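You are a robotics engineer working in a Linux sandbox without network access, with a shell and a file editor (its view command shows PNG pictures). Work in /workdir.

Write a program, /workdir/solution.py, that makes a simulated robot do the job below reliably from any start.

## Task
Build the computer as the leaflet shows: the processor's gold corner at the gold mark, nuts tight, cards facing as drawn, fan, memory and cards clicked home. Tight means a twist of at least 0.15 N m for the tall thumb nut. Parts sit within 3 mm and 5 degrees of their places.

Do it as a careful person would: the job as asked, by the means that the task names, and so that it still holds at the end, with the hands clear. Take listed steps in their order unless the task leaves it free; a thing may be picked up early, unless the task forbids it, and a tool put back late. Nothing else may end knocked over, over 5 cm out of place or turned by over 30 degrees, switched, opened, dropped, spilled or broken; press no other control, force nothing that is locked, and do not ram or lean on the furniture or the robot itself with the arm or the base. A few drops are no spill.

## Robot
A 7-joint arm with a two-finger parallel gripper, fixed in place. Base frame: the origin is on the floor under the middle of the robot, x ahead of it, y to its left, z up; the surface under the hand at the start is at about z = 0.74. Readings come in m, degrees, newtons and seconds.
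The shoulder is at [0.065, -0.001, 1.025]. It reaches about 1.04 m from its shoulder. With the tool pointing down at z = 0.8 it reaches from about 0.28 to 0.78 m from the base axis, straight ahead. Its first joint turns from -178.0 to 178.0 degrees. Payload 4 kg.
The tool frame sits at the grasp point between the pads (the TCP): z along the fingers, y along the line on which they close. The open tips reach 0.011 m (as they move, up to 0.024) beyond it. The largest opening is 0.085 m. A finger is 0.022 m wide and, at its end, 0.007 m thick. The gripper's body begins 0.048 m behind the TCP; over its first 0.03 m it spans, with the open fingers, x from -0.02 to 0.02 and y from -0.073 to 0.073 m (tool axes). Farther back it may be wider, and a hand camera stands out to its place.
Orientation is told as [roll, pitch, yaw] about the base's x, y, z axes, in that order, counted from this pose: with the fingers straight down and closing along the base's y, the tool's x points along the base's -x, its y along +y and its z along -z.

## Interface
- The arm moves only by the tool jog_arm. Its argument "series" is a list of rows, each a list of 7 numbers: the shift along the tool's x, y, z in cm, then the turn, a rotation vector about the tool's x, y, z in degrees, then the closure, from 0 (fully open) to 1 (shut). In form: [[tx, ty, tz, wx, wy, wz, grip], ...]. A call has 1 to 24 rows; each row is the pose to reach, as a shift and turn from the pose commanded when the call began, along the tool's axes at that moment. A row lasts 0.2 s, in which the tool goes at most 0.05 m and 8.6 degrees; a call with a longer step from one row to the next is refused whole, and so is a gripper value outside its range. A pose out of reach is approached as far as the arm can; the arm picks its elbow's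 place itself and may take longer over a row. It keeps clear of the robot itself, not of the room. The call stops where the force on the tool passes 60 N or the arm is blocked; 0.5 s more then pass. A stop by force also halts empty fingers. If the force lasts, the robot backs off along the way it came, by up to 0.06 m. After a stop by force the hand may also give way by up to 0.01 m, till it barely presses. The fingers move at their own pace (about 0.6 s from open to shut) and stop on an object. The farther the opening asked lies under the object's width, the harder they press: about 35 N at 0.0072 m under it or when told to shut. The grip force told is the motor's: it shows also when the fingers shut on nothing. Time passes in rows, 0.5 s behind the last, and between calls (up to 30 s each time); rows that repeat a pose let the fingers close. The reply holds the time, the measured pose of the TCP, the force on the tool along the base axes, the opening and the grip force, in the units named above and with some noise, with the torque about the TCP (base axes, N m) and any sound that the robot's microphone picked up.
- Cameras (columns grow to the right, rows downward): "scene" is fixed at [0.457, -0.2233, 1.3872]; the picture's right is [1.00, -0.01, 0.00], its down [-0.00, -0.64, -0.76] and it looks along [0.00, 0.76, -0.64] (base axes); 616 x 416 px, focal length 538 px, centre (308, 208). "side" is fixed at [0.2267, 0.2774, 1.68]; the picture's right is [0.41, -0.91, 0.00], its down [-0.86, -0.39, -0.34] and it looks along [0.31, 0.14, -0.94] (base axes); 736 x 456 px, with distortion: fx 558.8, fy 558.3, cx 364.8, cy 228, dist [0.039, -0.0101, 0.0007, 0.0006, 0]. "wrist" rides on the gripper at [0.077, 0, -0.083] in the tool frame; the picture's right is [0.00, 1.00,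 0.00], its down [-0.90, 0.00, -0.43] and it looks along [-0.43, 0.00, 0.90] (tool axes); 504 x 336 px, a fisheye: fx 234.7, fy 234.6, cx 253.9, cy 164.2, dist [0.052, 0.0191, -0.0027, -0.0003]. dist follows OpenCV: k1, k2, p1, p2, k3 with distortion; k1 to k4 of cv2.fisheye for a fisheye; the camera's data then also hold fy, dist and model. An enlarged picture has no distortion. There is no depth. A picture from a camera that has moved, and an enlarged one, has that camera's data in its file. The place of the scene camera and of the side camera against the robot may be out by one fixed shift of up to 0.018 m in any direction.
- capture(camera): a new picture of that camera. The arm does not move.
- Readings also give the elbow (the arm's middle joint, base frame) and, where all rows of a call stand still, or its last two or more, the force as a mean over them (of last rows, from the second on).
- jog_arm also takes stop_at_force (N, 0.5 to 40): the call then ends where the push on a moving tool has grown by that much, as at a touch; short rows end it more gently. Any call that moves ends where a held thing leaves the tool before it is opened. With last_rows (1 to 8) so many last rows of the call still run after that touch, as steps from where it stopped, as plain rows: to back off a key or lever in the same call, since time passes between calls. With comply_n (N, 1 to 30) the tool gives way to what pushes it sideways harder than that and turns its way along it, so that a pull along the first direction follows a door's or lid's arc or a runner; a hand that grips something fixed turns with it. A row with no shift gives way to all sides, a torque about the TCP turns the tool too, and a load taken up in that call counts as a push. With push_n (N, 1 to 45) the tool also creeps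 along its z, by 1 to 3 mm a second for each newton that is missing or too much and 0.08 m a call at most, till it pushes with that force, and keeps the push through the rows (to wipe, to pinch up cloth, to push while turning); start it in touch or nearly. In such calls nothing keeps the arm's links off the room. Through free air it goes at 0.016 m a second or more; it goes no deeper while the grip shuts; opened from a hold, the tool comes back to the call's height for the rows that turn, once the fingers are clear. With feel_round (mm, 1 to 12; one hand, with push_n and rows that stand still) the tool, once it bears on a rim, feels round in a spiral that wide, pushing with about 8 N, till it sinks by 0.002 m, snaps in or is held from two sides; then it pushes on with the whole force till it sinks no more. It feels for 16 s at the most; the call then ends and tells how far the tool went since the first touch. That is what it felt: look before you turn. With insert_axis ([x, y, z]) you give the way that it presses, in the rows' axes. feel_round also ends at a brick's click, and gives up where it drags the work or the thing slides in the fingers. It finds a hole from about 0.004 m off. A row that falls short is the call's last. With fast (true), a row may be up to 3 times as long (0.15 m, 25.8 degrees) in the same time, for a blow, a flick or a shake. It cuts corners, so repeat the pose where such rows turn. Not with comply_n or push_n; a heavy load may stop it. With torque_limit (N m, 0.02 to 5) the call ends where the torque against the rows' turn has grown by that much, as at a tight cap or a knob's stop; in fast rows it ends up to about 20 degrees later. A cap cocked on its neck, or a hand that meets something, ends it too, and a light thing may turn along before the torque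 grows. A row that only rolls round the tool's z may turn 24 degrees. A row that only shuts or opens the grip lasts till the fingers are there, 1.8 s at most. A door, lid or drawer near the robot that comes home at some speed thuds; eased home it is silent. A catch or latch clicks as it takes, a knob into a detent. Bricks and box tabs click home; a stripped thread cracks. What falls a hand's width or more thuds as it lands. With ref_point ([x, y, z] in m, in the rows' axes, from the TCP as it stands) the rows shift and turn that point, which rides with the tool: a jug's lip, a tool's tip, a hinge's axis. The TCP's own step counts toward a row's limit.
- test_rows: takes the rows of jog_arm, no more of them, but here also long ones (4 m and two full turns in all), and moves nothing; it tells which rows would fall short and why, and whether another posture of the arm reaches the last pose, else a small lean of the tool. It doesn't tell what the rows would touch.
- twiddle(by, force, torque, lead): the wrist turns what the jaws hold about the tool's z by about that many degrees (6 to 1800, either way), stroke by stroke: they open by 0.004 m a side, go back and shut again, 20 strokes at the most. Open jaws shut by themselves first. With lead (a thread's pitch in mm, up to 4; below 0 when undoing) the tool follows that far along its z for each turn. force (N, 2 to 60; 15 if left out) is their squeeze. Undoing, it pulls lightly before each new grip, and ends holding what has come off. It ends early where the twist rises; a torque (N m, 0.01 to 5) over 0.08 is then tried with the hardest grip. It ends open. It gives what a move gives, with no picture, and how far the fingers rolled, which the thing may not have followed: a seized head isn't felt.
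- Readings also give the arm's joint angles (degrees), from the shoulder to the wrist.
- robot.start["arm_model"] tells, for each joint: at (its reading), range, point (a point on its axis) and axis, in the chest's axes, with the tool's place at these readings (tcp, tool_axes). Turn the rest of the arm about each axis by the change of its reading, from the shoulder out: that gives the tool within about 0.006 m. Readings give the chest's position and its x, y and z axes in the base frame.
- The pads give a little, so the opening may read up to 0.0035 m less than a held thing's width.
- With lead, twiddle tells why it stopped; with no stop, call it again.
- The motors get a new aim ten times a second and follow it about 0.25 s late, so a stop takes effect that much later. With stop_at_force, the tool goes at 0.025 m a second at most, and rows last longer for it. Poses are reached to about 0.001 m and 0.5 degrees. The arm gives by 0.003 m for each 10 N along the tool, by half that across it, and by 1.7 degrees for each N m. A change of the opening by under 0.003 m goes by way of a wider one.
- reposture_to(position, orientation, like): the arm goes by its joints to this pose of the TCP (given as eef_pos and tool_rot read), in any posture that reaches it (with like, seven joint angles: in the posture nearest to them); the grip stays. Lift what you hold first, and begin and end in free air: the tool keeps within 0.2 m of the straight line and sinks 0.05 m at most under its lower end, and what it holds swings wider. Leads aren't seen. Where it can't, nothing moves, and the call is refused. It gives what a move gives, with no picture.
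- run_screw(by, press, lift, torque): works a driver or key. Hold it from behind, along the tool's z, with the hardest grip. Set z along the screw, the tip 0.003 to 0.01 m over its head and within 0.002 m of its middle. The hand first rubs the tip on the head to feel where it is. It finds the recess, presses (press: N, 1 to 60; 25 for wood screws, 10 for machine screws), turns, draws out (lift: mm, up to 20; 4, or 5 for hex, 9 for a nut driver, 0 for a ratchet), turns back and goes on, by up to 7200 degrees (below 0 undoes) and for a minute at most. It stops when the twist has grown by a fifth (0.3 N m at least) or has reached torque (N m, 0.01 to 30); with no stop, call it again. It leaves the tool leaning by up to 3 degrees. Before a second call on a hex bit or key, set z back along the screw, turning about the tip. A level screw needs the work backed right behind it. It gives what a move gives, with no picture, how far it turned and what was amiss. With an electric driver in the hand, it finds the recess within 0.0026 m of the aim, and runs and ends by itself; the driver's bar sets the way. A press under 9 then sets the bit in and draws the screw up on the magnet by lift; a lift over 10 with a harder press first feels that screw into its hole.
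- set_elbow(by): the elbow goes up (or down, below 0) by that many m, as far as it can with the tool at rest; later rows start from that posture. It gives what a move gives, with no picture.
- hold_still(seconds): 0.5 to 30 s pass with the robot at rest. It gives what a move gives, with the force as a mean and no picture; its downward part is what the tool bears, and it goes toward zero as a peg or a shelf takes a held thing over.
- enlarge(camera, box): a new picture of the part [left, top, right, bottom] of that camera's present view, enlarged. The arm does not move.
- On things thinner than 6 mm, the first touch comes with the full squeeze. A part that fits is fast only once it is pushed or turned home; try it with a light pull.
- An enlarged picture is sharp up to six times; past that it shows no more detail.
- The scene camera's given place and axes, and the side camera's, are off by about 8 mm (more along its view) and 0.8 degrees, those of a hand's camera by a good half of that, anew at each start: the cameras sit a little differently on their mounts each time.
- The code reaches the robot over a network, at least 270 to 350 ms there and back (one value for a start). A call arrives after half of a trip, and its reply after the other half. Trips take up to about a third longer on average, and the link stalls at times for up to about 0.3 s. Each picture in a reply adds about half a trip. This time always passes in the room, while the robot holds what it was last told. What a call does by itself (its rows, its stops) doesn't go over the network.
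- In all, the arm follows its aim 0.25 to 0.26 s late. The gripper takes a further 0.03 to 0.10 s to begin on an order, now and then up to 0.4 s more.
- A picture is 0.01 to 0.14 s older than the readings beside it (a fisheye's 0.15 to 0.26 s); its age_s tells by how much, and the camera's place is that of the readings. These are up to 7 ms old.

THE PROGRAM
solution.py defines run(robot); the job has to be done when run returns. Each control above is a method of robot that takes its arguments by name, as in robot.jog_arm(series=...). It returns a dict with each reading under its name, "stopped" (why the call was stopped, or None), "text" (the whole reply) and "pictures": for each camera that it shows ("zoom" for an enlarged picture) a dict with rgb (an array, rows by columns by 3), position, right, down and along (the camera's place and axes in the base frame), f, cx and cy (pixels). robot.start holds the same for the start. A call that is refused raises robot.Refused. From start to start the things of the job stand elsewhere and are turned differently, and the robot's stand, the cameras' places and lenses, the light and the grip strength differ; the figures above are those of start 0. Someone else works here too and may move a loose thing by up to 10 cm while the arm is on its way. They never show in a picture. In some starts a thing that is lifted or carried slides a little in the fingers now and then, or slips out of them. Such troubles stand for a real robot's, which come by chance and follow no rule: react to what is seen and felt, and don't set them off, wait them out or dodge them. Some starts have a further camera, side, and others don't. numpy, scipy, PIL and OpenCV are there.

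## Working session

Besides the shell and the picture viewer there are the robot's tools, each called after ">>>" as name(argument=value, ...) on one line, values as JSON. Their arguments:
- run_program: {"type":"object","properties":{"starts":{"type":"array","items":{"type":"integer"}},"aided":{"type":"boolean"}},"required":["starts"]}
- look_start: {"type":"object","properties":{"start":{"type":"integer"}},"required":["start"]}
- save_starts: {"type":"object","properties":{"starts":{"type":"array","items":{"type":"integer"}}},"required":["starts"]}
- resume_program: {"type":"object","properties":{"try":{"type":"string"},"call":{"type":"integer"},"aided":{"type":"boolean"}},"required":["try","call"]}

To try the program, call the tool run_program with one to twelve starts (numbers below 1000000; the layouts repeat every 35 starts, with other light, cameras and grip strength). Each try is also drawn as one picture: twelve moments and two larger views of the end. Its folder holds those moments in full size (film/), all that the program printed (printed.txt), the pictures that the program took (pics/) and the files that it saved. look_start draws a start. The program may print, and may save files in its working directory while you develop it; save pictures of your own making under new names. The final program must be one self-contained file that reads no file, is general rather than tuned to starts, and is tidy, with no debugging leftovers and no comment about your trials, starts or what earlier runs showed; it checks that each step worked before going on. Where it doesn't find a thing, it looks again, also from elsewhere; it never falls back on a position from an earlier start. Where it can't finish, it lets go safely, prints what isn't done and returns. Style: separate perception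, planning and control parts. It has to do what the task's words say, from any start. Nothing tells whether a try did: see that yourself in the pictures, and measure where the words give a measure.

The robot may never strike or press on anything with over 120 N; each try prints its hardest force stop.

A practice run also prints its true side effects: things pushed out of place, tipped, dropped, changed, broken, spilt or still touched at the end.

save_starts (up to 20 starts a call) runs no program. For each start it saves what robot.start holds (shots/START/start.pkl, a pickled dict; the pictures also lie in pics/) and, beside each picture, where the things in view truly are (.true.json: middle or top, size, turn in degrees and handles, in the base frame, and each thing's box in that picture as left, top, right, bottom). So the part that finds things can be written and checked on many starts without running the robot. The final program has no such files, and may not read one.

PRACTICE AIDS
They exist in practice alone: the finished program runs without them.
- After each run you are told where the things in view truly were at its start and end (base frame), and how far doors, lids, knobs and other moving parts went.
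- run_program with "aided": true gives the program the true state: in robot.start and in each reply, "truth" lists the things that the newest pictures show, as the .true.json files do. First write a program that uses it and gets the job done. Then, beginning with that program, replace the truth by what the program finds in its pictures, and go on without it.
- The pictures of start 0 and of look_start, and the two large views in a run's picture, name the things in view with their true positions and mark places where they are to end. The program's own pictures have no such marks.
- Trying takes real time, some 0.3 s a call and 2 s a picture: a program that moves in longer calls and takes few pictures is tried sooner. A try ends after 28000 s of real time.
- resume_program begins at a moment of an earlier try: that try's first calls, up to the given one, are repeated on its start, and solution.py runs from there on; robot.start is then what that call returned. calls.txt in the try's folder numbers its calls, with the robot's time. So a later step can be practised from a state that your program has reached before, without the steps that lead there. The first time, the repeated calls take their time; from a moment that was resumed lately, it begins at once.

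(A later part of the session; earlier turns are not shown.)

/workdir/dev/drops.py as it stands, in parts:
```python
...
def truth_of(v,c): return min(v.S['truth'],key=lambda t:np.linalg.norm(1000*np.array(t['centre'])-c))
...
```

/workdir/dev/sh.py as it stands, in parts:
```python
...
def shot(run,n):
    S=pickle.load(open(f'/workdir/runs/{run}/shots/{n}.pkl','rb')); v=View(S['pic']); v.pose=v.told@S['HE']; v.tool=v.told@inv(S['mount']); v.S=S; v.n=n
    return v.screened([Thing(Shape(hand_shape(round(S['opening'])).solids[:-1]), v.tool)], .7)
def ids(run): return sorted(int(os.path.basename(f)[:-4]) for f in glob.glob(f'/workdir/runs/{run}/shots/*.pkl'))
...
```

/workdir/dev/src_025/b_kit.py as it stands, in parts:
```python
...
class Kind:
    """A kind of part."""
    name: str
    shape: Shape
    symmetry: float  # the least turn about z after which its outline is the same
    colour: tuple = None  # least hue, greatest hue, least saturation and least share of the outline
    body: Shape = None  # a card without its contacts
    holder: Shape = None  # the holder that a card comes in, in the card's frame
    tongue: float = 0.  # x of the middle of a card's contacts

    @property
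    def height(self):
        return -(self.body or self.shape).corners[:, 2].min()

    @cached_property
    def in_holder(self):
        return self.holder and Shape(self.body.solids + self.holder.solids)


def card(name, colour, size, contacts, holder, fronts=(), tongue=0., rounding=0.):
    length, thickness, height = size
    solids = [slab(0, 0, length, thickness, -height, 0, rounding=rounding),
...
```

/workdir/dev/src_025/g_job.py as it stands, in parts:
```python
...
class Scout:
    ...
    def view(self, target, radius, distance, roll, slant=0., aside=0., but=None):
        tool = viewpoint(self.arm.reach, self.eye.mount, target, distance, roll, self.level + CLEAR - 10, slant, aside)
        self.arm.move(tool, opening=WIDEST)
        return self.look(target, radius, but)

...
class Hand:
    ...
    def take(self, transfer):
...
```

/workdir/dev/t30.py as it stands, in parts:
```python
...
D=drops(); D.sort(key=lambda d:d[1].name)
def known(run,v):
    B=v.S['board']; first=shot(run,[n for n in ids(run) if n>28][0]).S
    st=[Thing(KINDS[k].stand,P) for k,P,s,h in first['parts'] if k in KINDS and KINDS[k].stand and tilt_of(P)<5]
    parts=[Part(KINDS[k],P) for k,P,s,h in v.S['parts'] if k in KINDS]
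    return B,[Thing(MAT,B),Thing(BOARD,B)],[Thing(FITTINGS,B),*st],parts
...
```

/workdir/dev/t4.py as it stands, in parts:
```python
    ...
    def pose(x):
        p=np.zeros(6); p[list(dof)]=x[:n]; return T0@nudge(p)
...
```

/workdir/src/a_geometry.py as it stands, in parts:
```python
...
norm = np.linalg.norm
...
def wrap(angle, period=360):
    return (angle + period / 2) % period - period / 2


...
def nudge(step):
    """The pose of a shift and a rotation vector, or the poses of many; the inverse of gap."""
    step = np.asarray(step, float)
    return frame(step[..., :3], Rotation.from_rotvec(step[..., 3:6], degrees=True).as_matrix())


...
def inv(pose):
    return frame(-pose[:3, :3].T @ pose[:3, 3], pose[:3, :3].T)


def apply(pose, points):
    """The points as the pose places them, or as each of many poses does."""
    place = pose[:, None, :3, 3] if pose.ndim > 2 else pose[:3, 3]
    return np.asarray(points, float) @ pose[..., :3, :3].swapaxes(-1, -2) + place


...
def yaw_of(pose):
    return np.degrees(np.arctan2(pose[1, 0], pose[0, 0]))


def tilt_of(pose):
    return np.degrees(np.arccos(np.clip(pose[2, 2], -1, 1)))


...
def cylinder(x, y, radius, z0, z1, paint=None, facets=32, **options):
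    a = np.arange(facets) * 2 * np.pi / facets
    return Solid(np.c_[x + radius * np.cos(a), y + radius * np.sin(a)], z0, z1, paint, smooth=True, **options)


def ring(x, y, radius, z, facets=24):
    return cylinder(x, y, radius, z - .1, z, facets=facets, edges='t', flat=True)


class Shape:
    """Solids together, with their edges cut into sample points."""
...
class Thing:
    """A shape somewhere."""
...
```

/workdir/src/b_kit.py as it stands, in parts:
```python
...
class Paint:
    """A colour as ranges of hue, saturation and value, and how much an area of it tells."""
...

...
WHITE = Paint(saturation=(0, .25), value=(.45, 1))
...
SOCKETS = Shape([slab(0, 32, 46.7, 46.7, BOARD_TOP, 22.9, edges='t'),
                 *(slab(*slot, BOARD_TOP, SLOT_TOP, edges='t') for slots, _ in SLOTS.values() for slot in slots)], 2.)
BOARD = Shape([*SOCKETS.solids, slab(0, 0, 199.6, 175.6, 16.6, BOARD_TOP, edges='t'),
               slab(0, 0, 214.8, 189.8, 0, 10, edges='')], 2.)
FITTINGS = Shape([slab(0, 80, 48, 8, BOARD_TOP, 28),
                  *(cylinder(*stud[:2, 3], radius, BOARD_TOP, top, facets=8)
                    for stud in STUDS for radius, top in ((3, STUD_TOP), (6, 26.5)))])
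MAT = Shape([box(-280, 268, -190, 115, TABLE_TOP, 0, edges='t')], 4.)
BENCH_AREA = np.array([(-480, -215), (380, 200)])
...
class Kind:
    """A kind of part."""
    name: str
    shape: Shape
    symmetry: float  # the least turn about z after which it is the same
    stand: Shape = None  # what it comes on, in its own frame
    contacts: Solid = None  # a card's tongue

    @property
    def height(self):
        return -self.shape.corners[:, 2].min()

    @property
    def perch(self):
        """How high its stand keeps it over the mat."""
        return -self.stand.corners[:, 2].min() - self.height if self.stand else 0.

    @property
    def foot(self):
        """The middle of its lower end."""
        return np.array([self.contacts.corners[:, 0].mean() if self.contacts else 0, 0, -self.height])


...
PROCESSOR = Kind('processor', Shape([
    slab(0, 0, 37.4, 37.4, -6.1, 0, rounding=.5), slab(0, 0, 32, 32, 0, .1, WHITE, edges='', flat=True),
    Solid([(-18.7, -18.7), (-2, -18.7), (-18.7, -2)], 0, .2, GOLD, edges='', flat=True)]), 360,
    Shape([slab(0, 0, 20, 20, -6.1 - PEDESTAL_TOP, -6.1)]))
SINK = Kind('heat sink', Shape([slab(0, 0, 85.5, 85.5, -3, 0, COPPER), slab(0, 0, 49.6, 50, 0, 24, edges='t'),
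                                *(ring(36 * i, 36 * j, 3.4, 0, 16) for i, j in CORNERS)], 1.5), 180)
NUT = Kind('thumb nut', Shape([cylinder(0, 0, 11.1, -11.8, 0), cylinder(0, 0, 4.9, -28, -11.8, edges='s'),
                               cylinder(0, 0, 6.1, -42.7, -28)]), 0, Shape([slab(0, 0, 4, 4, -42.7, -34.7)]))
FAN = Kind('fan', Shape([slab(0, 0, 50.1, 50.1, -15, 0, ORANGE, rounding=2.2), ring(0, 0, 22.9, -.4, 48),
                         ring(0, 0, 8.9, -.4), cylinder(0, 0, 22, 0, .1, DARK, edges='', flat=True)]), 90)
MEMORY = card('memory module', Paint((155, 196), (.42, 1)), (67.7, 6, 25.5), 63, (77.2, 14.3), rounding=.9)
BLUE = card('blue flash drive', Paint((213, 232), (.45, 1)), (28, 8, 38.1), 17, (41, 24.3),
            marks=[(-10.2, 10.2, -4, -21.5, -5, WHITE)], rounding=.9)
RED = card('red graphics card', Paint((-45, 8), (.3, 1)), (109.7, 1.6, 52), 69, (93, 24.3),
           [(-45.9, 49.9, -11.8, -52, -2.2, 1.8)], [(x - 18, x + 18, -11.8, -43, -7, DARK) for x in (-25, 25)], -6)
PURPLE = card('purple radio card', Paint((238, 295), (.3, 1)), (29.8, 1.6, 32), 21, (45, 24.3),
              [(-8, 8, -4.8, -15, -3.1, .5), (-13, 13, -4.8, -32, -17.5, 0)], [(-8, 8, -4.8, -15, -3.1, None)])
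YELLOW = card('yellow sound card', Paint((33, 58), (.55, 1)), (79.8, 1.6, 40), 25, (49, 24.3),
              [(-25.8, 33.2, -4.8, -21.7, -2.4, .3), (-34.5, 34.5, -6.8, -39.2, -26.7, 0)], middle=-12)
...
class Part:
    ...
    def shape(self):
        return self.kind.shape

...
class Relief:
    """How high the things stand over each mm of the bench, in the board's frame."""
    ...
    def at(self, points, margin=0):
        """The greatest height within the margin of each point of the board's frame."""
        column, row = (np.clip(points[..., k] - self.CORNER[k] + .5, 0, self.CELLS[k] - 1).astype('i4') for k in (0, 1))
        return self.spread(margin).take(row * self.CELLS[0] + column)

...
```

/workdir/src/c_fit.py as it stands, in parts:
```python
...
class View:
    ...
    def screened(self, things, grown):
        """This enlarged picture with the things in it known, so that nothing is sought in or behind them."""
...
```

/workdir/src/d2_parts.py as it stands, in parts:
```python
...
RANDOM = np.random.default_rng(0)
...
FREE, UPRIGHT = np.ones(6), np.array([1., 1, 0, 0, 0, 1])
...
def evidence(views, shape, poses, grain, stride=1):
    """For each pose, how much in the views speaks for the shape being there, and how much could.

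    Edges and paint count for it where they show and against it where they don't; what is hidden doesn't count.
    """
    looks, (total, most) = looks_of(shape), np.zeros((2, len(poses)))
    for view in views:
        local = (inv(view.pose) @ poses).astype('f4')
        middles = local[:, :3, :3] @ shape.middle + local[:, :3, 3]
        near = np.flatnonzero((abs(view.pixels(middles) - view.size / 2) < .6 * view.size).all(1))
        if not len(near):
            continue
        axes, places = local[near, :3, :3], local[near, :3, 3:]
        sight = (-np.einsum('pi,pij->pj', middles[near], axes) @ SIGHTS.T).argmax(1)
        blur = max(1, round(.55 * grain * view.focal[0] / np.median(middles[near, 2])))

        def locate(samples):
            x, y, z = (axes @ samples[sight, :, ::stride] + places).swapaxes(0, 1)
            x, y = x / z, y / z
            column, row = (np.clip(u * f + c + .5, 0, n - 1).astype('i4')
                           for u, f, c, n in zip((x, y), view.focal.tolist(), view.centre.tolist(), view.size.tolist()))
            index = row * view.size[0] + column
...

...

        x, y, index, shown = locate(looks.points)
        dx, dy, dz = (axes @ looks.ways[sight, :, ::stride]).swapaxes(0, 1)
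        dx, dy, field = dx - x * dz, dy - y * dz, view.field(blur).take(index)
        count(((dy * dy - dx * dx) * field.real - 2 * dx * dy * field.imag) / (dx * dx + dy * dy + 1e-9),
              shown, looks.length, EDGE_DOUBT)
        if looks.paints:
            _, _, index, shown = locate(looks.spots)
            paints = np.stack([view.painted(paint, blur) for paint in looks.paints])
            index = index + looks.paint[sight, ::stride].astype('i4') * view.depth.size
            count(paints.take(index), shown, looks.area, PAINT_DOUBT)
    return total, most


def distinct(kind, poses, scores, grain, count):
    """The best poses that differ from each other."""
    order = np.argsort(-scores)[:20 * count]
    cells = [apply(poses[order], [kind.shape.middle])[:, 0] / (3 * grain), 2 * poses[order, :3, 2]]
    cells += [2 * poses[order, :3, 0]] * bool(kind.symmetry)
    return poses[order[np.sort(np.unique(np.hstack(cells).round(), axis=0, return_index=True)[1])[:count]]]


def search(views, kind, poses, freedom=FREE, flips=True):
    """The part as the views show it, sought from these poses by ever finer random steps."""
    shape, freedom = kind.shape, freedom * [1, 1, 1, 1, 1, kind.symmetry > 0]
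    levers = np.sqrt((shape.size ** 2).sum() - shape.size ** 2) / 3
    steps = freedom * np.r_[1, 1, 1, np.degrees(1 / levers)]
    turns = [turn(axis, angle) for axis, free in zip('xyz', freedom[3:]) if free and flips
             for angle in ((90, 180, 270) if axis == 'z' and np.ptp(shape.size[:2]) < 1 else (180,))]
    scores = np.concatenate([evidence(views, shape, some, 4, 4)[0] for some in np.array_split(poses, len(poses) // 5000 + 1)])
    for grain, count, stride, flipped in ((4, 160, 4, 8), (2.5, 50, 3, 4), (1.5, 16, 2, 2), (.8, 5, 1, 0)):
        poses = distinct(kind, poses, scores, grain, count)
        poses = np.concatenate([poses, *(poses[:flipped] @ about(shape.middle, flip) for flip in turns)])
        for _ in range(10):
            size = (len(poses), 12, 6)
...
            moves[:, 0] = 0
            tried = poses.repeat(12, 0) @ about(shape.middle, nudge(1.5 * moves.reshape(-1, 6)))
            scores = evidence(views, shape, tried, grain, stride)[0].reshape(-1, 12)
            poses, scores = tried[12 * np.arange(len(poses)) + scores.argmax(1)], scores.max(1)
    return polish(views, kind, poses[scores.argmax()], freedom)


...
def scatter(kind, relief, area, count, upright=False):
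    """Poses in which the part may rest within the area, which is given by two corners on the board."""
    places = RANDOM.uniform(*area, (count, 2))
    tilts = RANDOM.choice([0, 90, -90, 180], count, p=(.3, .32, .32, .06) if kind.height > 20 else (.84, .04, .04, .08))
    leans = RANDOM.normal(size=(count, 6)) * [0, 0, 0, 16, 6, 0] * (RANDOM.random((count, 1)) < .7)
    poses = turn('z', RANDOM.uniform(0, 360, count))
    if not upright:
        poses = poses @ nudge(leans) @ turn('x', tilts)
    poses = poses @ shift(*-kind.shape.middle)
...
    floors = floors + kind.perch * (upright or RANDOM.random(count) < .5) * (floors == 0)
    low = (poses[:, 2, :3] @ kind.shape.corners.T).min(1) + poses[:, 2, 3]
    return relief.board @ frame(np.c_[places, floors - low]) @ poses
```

View /workdir/v/a.png

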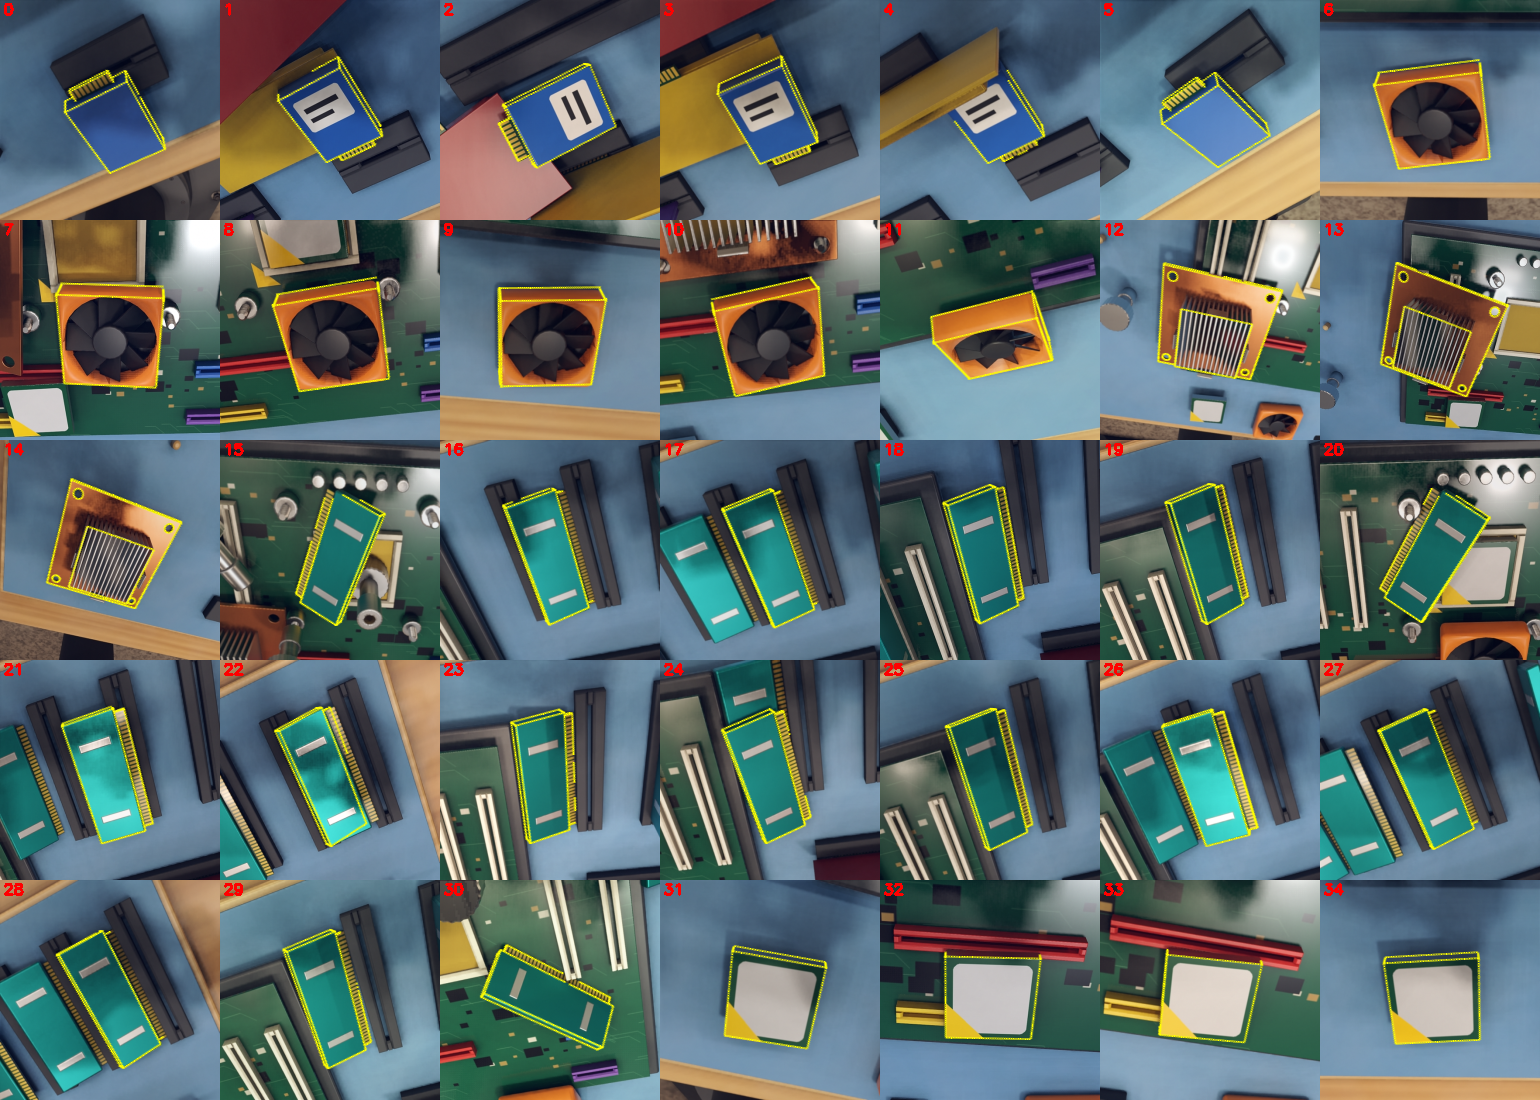

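```bash
cd /workdir; python - <<'E'
s=open('src/b_kit.py').read()
s=s.replace('''rounding=2.2), ring(0, 0, 22.9, -.4, 48),
                         ring(0, 0, 8.9, -.4), cylinder(''','''rounding=2.2),
                         cylinder(''')
s=s.replace("GOLD = Paint((36, 62), (.45, 1), (.25, 1), 3)","GOLD = Paint((30, 75), (.22, 1), (.25, 1), 3)")
open('src/b_kit.py','w').write(s)
E
time python dev/t30.py | cut -d'|' -f1,2 | sed 's/ wide//; s/  */ /g' | paste - - 
```

```text
0 blue 0.71 d0.1 t103 | 0.72 [-0.6 -0.4 -0.1] t103/103 	1 blue 0.55 d0.6 t77 | 0.53 [-0.1 -0.2 -0.2] t77/77 
2 blue 0.56 d0.2 t114 | 0.60 [-0.6 -0.1 0.8] t114/114 	3 blue 0.53 d0.2 t81 | 0.48 [ 0.5 0.1 -0. ] t81/81 
4 blue 0.55 d0.2 t80 | 0.55 [ 0.8 -0.2 0.1] t81/80 	5 blue 0.66 d0.2 t106 | 0.69 [0. 0.2 0.1] t106/106 
6 fan 0.58 d0.3 t2 | 0.55 [ 0.4 -0.1 0.4] t1/0 	7 fan 0.59 d0.5 t5 | 0.62 [-0.7 -0.4 -0.5] t5/5 
8 fan 0.62 d0.6 t4 | 0.63 [ 0.3 0.2 -0.6] t1/3 	9 fan 0.57 d0.5 t1 | 0.63 [ 0.8 -0.1 0. ] t4/0 
10 fan 0.63 d0.1 t10 | 0.63 [ 0. 0.7 -0. ] t11/10 	11 fan 0.53 d0.5 t34 | 0.52 [ 0.4 -0.3 -0.3] t34/33 
12 heat 0.53 d0.1 t3 | 0.55 [-0.5 -0.2 -1.9] t3/3 	13 heat 0.65 d0.1 t13 | 0.68 [-0.4 -0.4 -1.4] t13/13 
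14 heat 0.70 d0.1 t0 | 0.71 [-0.7 0.4 -1.2] t0/0 	15 memo 0.65 d0.2 t64 | 0.59 [-0.4 -0.5 0.5] t62/61 
16 memo 0.68 d0.3 t72 | 0.66 [-0.1 -0.1 0.5] t72/71 	17 memo 0.70 d0.3 t72 | 0.67 [-0.5 -0.5 0.5] t72/70 
18 memo 0.62 d1.0 t68 | 0.56 [-0.6 0.7 -0.9] t63/67 	19 memo 0.56 d0.1 t63 | 0.50 [ 0.2 -0.3 0.1] t63/62 
20 memo 0.66 d0.7 t68 | 0.65 [-0.7 0.4 0. ] t68/67 	21 memo 0.65 d0.2 t91 | 0.61 [ 0.2 -0.7 0.2] t90/90 
22 memo 0.61 d0.4 t86 | 0.56 [ 0.3 -0.2 0.4] t85/85 	23 memo 0.65 d0.4 t68 | 0.59 [ 0.4 -0.1 -0.2] t68/67 
24 memo 0.72 d0.2 t70 | 0.66 [ 0.3 -0.6 -0.4] t69/68 	25 memo 0.62 d0.3 t64 | 0.57 [ 0.5 -0.1 0.4] t64/63 
26 memo 0.64 d0.3 t91 | 0.58 [-0.1 0.4 0.6] t90/90 	27 memo 0.64 d46.2 t91 | 0.67 [-0.3 0. 0.9] t71/71 
28 memo 0.64 d0.9 t72 | 0.64 [ 0.5 0.5 -0.1] t71/70 	29 memo 0.64 d0.4 t66 | 0.62 [ 0.5 -0.1 0.6] t66/65 
30 memo 0.58 d102.2 t67 | 0.53 [ 0.4 0.4 -0.1] t34/34 	31 proc 0.77 d0.1 t1 | 0.79 [-0.3 -0.7 0.4] t1/0 
32 proc 0.77 d0.2 t1 | 0.79 [-0.2 0.2 -0.2] t1/0 	33 proc 0.73 d0.1 t1 | 0.79 [-0.1 0.5 0.3] t1/0 
34 proc 0.78 d0.1 t0 | 0.81 [ 0.1 -0. 0.5] t0/0 	35 purp 0.60 d0.0 t90 | 0.60 [-0.7 0. 0.2] t90/90 
36 purp 0.70 d0.4 t109 | 0.69 [-0.2 0.4 -0.2] t109/109 	37 purp 0.69 d0.6 t109 | 0.66 [ 0.1 -0.1 0.5] t108/108 
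38 purp 0.73 d0.2 t91 | 0.71 [-0.1 0.5 0.2] t90/90 	39 red 0.80 d0.0 t114 | 0.80 [ 0. -0.3 0.5] t114/113 
40 red 0.84 d0.2 t82 | 0.83 [-0.6 0.1 0.4] t82/82 	41 red 0.87 d0.1 t79 | 0.87 [-0.4 0. -0. ] t79/79 
42 red 0.76 d0.0 t81 | 0.77 [ 0.6 -0.4 0.5] t81/81 	43 red 0.85 d0.1 t93 | 0.83 [-0.1 0.1 0.2] t93/93 
44 thum 0.63 d2.5 t180 | 0.55 [ 0. -0.2 3.4] t180/180 	45 thum 0.60 d80.5 t179 | 0.53 [-0.9 -1. -0.2] t84/85 
46 thum 0.49 d0.2 t80 | 0.54 [-0.4 -0.1 0.7] t80/80 	47 thum 0.28 d66.1 t81 | 0.58 [-1.2 -0.4 0.2] t110/110 
48 thum 0.70 d0.2 t0 | 0.80 [-0.3 0.3 0.1] t0/0 	49 thum 0.36 d0.1 t101 | 0.53 [0. 0.2 0.4] t101/101 
50 thum 0.66 d0.2 t0 | 0.78 [0.5 0.3 0.2] t0/0 	51 thum 0.27 d1.7 t86 | 0.47 [ 0.9 0.3 -0.1] t82/83 
52 thum 0.53 d0.1 t0 | 0.69 [0.1 0.5 0. ] t0/0 	53 thum 0.69 d0.1 t0 | 0.79 [0.7 0.2 0.5] t0/0 
54 thum 0.72 d0.1 t0 | 0.81 [0.5 0.5 0.3] t0/0 	55 yell 0.86 d0.1 t101 | 0.85 [-0.2 -0.3 0.7] t101/101 
56 yell 0.75 d0.2 t105 | 0.79 [ 0.1 -0.3 0.8] t105/105 	
real	1m7.879s
user	2m0.195s
sys	0m3.368s
```

```bash
cd /workdir; cat > dev/t31.py <<'E'
from t30 import *
import d2_parts
def one(i):
    run,k,ns,c=D[i]; vs=[shot(run,n) for n in ns]; B,floors,fix,parts=known(run,vs[0])
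    vs=[v.screened(floors,-.5).screened([Thing(SOCKETS,B),*fix],1).screened(parts,2.5) for v in vs]
    rel=Relief(B,floors+fix+parts); xy=apply(inv(B),c)[:2]; out=[]; t0=time.time()
    t=truth_of(vs[3],c); tc=1000*np.array(t['centre'])
    real=[1000*np.array(t['centre']) for v in vs for t in v.S['truth'] if 'nut' in t['name']]
    for j in range(3):
        o=np.random.default_rng(j).uniform(-15,15,2)
        w=search(vs[::2],k,scatter(k,rel,(xy+o-90,xy+o+90),60000))
        p=search(vs[1::2],k,scatter(k,rel,(xy+o/2-20,xy+o/2+20),10000))
        out.append(f"{w.merit:.2f}/{min(norm(w.middle-r) for r in real+[tc]):.0f} {p.merit:.2f}/{norm(p.middle-tc):.1f}/{tilt_of(p.pose)-t['tilt']:.0f}")
    fs=''
    if k is NUT:
        f=search([v.screened([p],2.5) for v in vs[::2]],k,scatter(k,rel,(xy+o-90,xy+o+90),60000)); fs=f"next {f.merit:.2f}/{min(norm(f.middle-r) for r in real):.0f}"
        f=search([v.screened([p],2.5) for v in vs[1::2]],k,scatter(k,rel,(xy+o/2-20,xy+o/2+20),10000)); fs+=f" {f.merit:.2f}/{min(norm(f.middle-r) for r in real):.0f}"
    return f"{i} {k.name[:4]} "+' | '.join(out)+' '+fs+f' {time.time()-t0:.0f}s'
if __name__=='__main__':
    with Pool(2) as P:
        for r in P.map(one,[int(a) for a in sys.argv[1:]],1): print(r)
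E
python - <<'E'
s=open('/workdir/src/b_kit.py').read()
s=s.replace('''rounding=2.2),
                         cylinder(''','''rounding=2.2), ring(0, 0, 22.9, 0, 48),
                         cylinder(''')
open('/workdir/src/b_kit.py','w').write(s)
s=open('/workdir/src/d2_parts.py').read()
s=s.replace("[:, 0] / (3 * grain)","[:, 0] / (2 * grain)")
s=s.replace("((4, 160, 4, 8), (2.5, 50, 3, 4), (1.5, 16, 2, 2), (.8, 5, 1, 0))","((3.5, 300, 4, 8), (2.2, 90, 3, 4), (1.4, 24, 2, 2), (.8, 6, 1, 0))")
s=s.replace("evidence(views, shape, some, 4, 4)","evidence(views, shape, some, 3.5, 4)")
s=s.replace('''            moves = grain * steps * RANDOM.normal(size=size) * (RANDOM.random(size) < .5) * RANDOM.random((*size[:2], 1))
''','''            moves = steps * RANDOM.normal(size=size) * (RANDOM.random(size) < .45)
            moves *= np.exp(RANDOM.uniform(np.log(.2 * grain), np.log(3 + grain), (*size[:2], 1)))
''').replace("nudge(1.5 * moves","nudge(moves")
open('/workdir/src/d2_parts.py','w').write(s)
E
time python dev/t31.py 6 8 9 18 44 45 46 47 49 51 52
```

```text
6 fan 0.52/0 0.57/0.5/1 | 0.52/0 0.57/0.5/1 | 0.52/0 0.58/0.5/1  5s
8 fan 0.61/1 0.64/0.8/-1 | 0.63/1 0.65/0.8/-0 | 0.63/1 0.63/1.0/1  5s
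9 fan 0.57/1 0.62/1.0/2 | 0.58/1 0.61/1.0/2 | 0.57/1 0.61/1.0/2  5s
18 memo 0.62/1 0.60/0.6/1 | 0.62/1 0.61/0.6/1 | 0.62/1 0.58/0.6/1  5s
44 thum 0.63/1 0.72/1.0/-0 | 0.62/1 0.73/1.0/-0 | 0.62/1 0.73/1.0/-0 next 0.43/19 0.40/18 5s
45 thum 0.59/1 0.54/1.3/-1 | 0.59/1 0.52/1.3/-0 | 0.60/1 0.52/1.4/-0 next 0.61/1 0.18/19 5s
46 thum 0.48/1 0.55/0.8/-0 | 0.48/1 0.55/0.8/0 | 0.48/1 0.55/0.8/-0 next 0.27/92 0.19/42 4s
47 thum 0.47/1 0.56/1.3/0 | 0.49/1 0.58/1.3/0 | 0.48/1 0.58/1.0/0 next 0.30/90 0.25/25 4s
49 thum 0.35/0 0.53/0.4/-0 | 0.36/0 0.53/0.4/-0 | 0.36/0 0.51/0.4/-0 next 0.63/3 0.51/19 4s
51 thum 0.35/1 0.46/0.9/-1 | 0.25/2 0.48/0.9/-1 | 0.27/2 0.50/0.9/-1 next 0.55/56 0.15/20 4s
52 thum 0.53/1 0.68/0.5/0 | 0.53/1 0.66/0.5/0 | 0.49/1 0.67/0.5/0 next 0.40/1 0.45/1 3s
real	0m27.836s
user	0m50.977s
sys	0m1.027s
```

```bash
cd /workdir; python - <<'E'
s=open('/workdir/src/d2_parts.py').read()
s=s.replace("< .6 * view.size)","< .52 * view.size)")
s=s.replace('''            return x, y, index, z < view.depth.take(index)

        def count(found, shown, worth, doubt):
            total[near] += stride * worth[sight] * ((found - doubt) * shown).sum(1)
            most[near] += stride * worth[sight] * (1 - doubt) * shown.sum(1)
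''','''            depth = view.depth.take(index)
            return x, y, index, (z < depth, depth > 0)

        def count(found, seen, worth, doubt):
            shown, framed = seen
            total[near] += stride * worth[sight] * ((found - doubt) * shown).sum(1)
            most[near] += stride * worth[sight] * (1 - doubt) * np.maximum(shown.sum(1), .75 * framed.sum(1))
''').replace("index, shown = locate","index, seen = locate").replace("              shown, looks.length","              seen, looks.length").replace("index), shown, looks.area","index), seen, looks.area")
open('/workdir/src/d2_parts.py','w').write(s)
E
cat > dev/t32.py <<'E'
from sh import *
from multiprocessing import Pool
import json
ORDER=[MEMORY]*4+[RED,BLUE,YELLOW,PURPLE,FAN,PROCESSOR,SINK]+[NUT]*4
def one(run):
    ns=ids(run)[7:13]; vs=[shot(run,n) for n in ns]; B=vs[0].S['board']; t0=time.time()
    truth={(t['name'],tuple(t['centre'])):t for v in vs for t in v.S['truth']}.values()
    floors=[Thing(MAT,B),Thing(BOARD,B)]; fix=[Thing(FITTINGS,B)]
    vs=[v.screened(floors,-.5).screened([Thing(SOCKETS,B),*fix],1) for v in vs]
    rel=Relief(B,floors+fix); out=[]
    for k in ORDER:
        p=search(vs,k,scatter(k,rel,BENCH_AREA,80000,True),UPRIGHT); tag=''
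        if p.merit<.55 or k is SINK:
            q=search(vs,k,np.r_[scatter(k,rel,BENCH_AREA,200000),p.pose[None]]); tag=f'({p.merit:.2f}>{q.merit:.2f})'
            if q.merit>p.merit+.05: p=q
        t=min((t for t in truth if k.name in t['name']),key=lambda t:norm(1000*np.array(t['centre'])-p.middle))
        d=norm(1000*np.array(t['centre'])-p.middle); yaw=wrap(yaw_of(inv(B)@p.pose))
        out.append(f"{k.name[:2]}{p.merit*100:.0f}"+(tag if tag else '')+(f" D{d:.0f}" if d>3.5 else '')+(f" T{tilt_of(p.pose):.0f}/{t['tilt']}" if abs(tilt_of(p.pose)-t['tilt'])>5 else '')+(f' Y{yaw:.0f}' if k in (RED,BLUE,YELLOW,PURPLE) and abs(yaw)>3 else ''))
        vs=[v.screened([p],3) for v in vs]
    return f"{run[9:]} "+' '.join(out)+f' {time.time()-t0:.0f}s'
if __name__=='__main__':
    runs=[r.split('/')[-1] for p in sys.argv[1:] for r in sorted(glob.glob('/workdir/runs/'+p)) if os.path.isdir(r)]
    with Pool(2) as P:
        for r in P.imap(one,runs): print(r)
E
time python dev/t32.py '023_*'
```

```text
105 me28(0.28>0.23) me70 D12 me68 me33(0.33>0.21) re73 bl69 ye26(0.26>0.28) pu28(0.17>0.28) fa50(0.50>0.52) pr69 he72(0.45>0.72) th51(0.51>0.50) th48(0.48>0.49) th37(0.37>0.36) th52(0.25>0.52) D8 T170/0 27s
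108 me72 D13 me25(0.19>0.25) D317 T121/0 me19(0.19>0.24) me31(0.31>0.28) re62 bl59 ye23(0.23>0.16) pu42(0.29>0.42) fa43(0.43>0.42) pr71 he48(0.48>0.41) th54(0.54>0.54) th49(0.44>0.49) th45(0.45>0.45) th26(0.01>0.26) 29s
110 me35(0.35>0.35) me72 D12 me64 me64 re61 bl29(0.29>0.31) ye44(0.22>0.44) D222 T94/0 Y89 pu41(0.24>0.41) fa43(0.43>0.45) pr70 he74(0.47>0.74) th48(0.48>0.49) th48(0.48>0.51) th73 th47(0.47>0.45) 21s
111 me29(0.29>0.16) me55 me43(0.43>0.16) me68 D12 re77 bl73 ye34(0.34>0.36) pu33(0.33>0.34) fa51(0.51>0.49) pr70 he52(0.52>0.47) th59 th47(0.47>0.51) th30(0.24>0.30) D15 T173/0 th50(0.50>0.13) 23s
112 me38(0.38>0.23) me72 D12 me67 me66 re69 bl49(0.49>0.46) ye45(0.45>0.37) pu35(0.30>0.35) fa51(0.51>0.52) pr73 he55(0.55>0.54) th42(0.42>0.42) th55 th42(0.42>0.32) th61(0.33>0.61) D12 T167/0 24s
113 me64 me51(0.51>0.26) me37(0.37>0.27) me54(0.54>0.27) D11 re80 bl63 ye40(0.40>0.43) pu30(0.30>0.34) fa38(0.38>0.41) pr72 he45(0.45>0.45) th46(0.46>0.48) th42(0.42>0.44) th63 D11 th89 D10 23s
114 me39(0.39>0.26) me60 me19(0.19>0.23) D117 me25(0.12>0.25) D275 T147/0 re77 bl67 ye46(0.39>0.46) pu37(0.37>0.38) fa50(0.50>0.52) pr67 he67(0.42>0.67) th62 th54(0.54>0.54) th46(0.46>0.45) th53(0.53>0.21) 26s
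116 me64 me37(0.37>0.24) me30(0.16>0.30) D267 T155/0 me16(0.16>0.18) D122 re74 bl70 ye43(0.43>0.47) pu33(0.33>0.37) fa48(0.48>0.50) pr61 he53(0.53>0.51) th58 th52(0.42>0.52) th49(0.43>0.49) th48(0.48>0.48) 25s
118 me21(0.11>0.21) D317 T145/0 me26(0.11>0.26) D366 T152/0 me18(0.11>0.18) D272 T160/0 me20(0.09>0.20) D342 T131/0 re73 bl62 ye26(0.16>0.26) D400 T7/0 pu33(0.33>0.37) fa43(0.43>0.45) pr73 he45(0.45>0.42) th59 th53(0.53>0.55) th40(0.40>0.44) th53(0.47>0.53) 27s
129 me35(0.35>0.30) me59 me29(0.14>0.29) D297 T145/0 me30(0.15>0.30) D306 T142/0 re77 bl72 ye34(0.34>0.37) pu34(0.34>0.36) fa53(0.53>0.54) pr70 he50(0.50>0.50) th55 th58(0.40>0.58) th45(0.45>0.40) th42(0.42>0.33) 25smultiprocessing.pool.RemoteTraceback: 
"""
Traceback (most recent call last):
  File "/workdir/dev/t32.py", line 6, in one
    ns=ids(run)[7:13]; vs=[shot(run,n) for n in ns]; B=vs[0].S['board']; t0=time.time()
                                                       ~~^^^
IndexError: list index out of range
"""

The above exception was the direct cause of the following exception:

Traceback (most recent call last):
  File "/workdir/dev/t32.py", line 24, in <module>
    for r in P.imap(one,runs): print(r)
             ~~~~~~^^^^^^^^^^
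IndexError: list index out of range

real	2m6.215s
user	3m59.202s
sys	0m8.022s
```

```bash
cd /workdir; python - <<'E'
s=open('/workdir/src/d2_parts.py').read()
s=s.replace("    floors = relief.at(places + RANDOM.normal(size=(count, 2)) * kind.shape.radius / 3)\n    floors = floors + kind.perch * (upright or RANDOM.random(count) < .5) * (floors == 0)\n",
"    floors = relief.at(places + RANDOM.normal(size=(count, 2)) * (0 if upright else kind.shape.radius / 3))\n    floors = floors + kind.perch * (RANDOM.random(count) < .5) * (floors == 0)\n")
open('/workdir/src/d2_parts.py','w').write(s)
s=open('/workdir/src/b_kit.py').read()
s=s.replace('''    @property
    def foot(self):''','''    @cached_property
    def as_delivered(self):
        """A card with its holder; any other part by itself."""
        return replace(self, shape=Shape(self.shape.solids + self.stand.solids)) if self.contacts else self

    @property
    def foot(self):''')
open('/workdir/src/b_kit.py','w').write(s)
s=open('/workdir/dev/t32.py').read()
s=s.replace("p=search(vs,k,scatter(k,rel,BENCH_AREA,80000,True),UPRIGHT); tag=''","p=search(vs,k.as_delivered,scatter(k.as_delivered,rel,BENCH_AREA,150000,True),UPRIGHT); tag=''").replace("if p.merit<.55 or k is SINK","if k is NUT and p.merit<.35 or k is SINK").replace("if os.path.isdir(r)","if os.path.isdir(r+'/shots')")
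open('/workdir/dev/t32.py','w').write(s)
E
time python dev/t32.py '023_start1??'
```

```text
105 me32 me40 me61 me59 re79 D6 bl65 ye47 D4 pu54 fa49 pr69 he72(0.45>0.72) th48 th47 th45 th89(0.27>0.89) D18 T16/0 24s
108 me36 me43 me19 D118 me20 D115 re61 D9 bl60 ye41 D4 pu57 fa43 pr71 he48(0.48>0.42) th50 th43 th47 th24(0.06>0.24) 25s
110 me49 me62 me59 me45 re73 D5 bl39 ye22 pu51 fa42 pr70 he73(0.47>0.73) th49 th44 th72 th47 17s
111 me38 me53 me43 me62 re81 D5 bl72 ye50 pu63 fa51 pr70 he52(0.52>0.48) th58 th47 th58(0.27>0.58) th50 19s
112 me49 me66 me63 me45 re69 D7 bl54 ye60 D4 pu60 fa51 pr73 he55(0.55>0.54) th41 th52 th43 th43 18s
113 me66 me50 me56 me52 re83 D6 bl56 ye47 pu38 fa38 pr72 he43(0.43>0.44) th52 th48 th54 th51 18s
114 me51 me47 me58 me14 D116 re81 D6 bl63 ye54 pu52 fa50 pr67 he67(0.48>0.67) th62 th55 th51 th53 18s
116 me50 me59 me50 me21 D125 re79 D5 bl56 ye52 pu39 fa48 pr61 he53(0.53>0.51) th59 th44 th49 th52(0.08>0.52) 19s
118 me36 me41 me19 D117 me20 D115 re69 D8 bl56 ye25 pu46 fa43 pr72 he45(0.45>0.45) th61 th50 th37 th55 18s
129 me47 me43 me54 me65 re82 D6 bl71 ye53 pu60 fa53 pr70 he50(0.50>0.50) th59 th45 th47 th59(0.10>0.59) 21smultiprocessing.pool.RemoteTraceback: 
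"""
Traceback (most recent call last):
  File "/workdir/dev/t32.py", line 6, in one
    ns=ids(run)[7:13]; vs=[shot(run,n) for n in ns]; B=vs[0].S['board']; t0=time.time()
                                                       ~~^^^
IndexError: list index out of range
"""

The above exception was the direct cause of the following exception:

Traceback (most recent call last):
  File "/workdir/dev/t32.py", line 24, in <module>
    for r in P.imap(one,runs): print(r)
             ~~~~~~^^^^^^^^^^
IndexError: list index out of range

real	1m42.196s
user	3m14.429s
sys	0m5.849s
```

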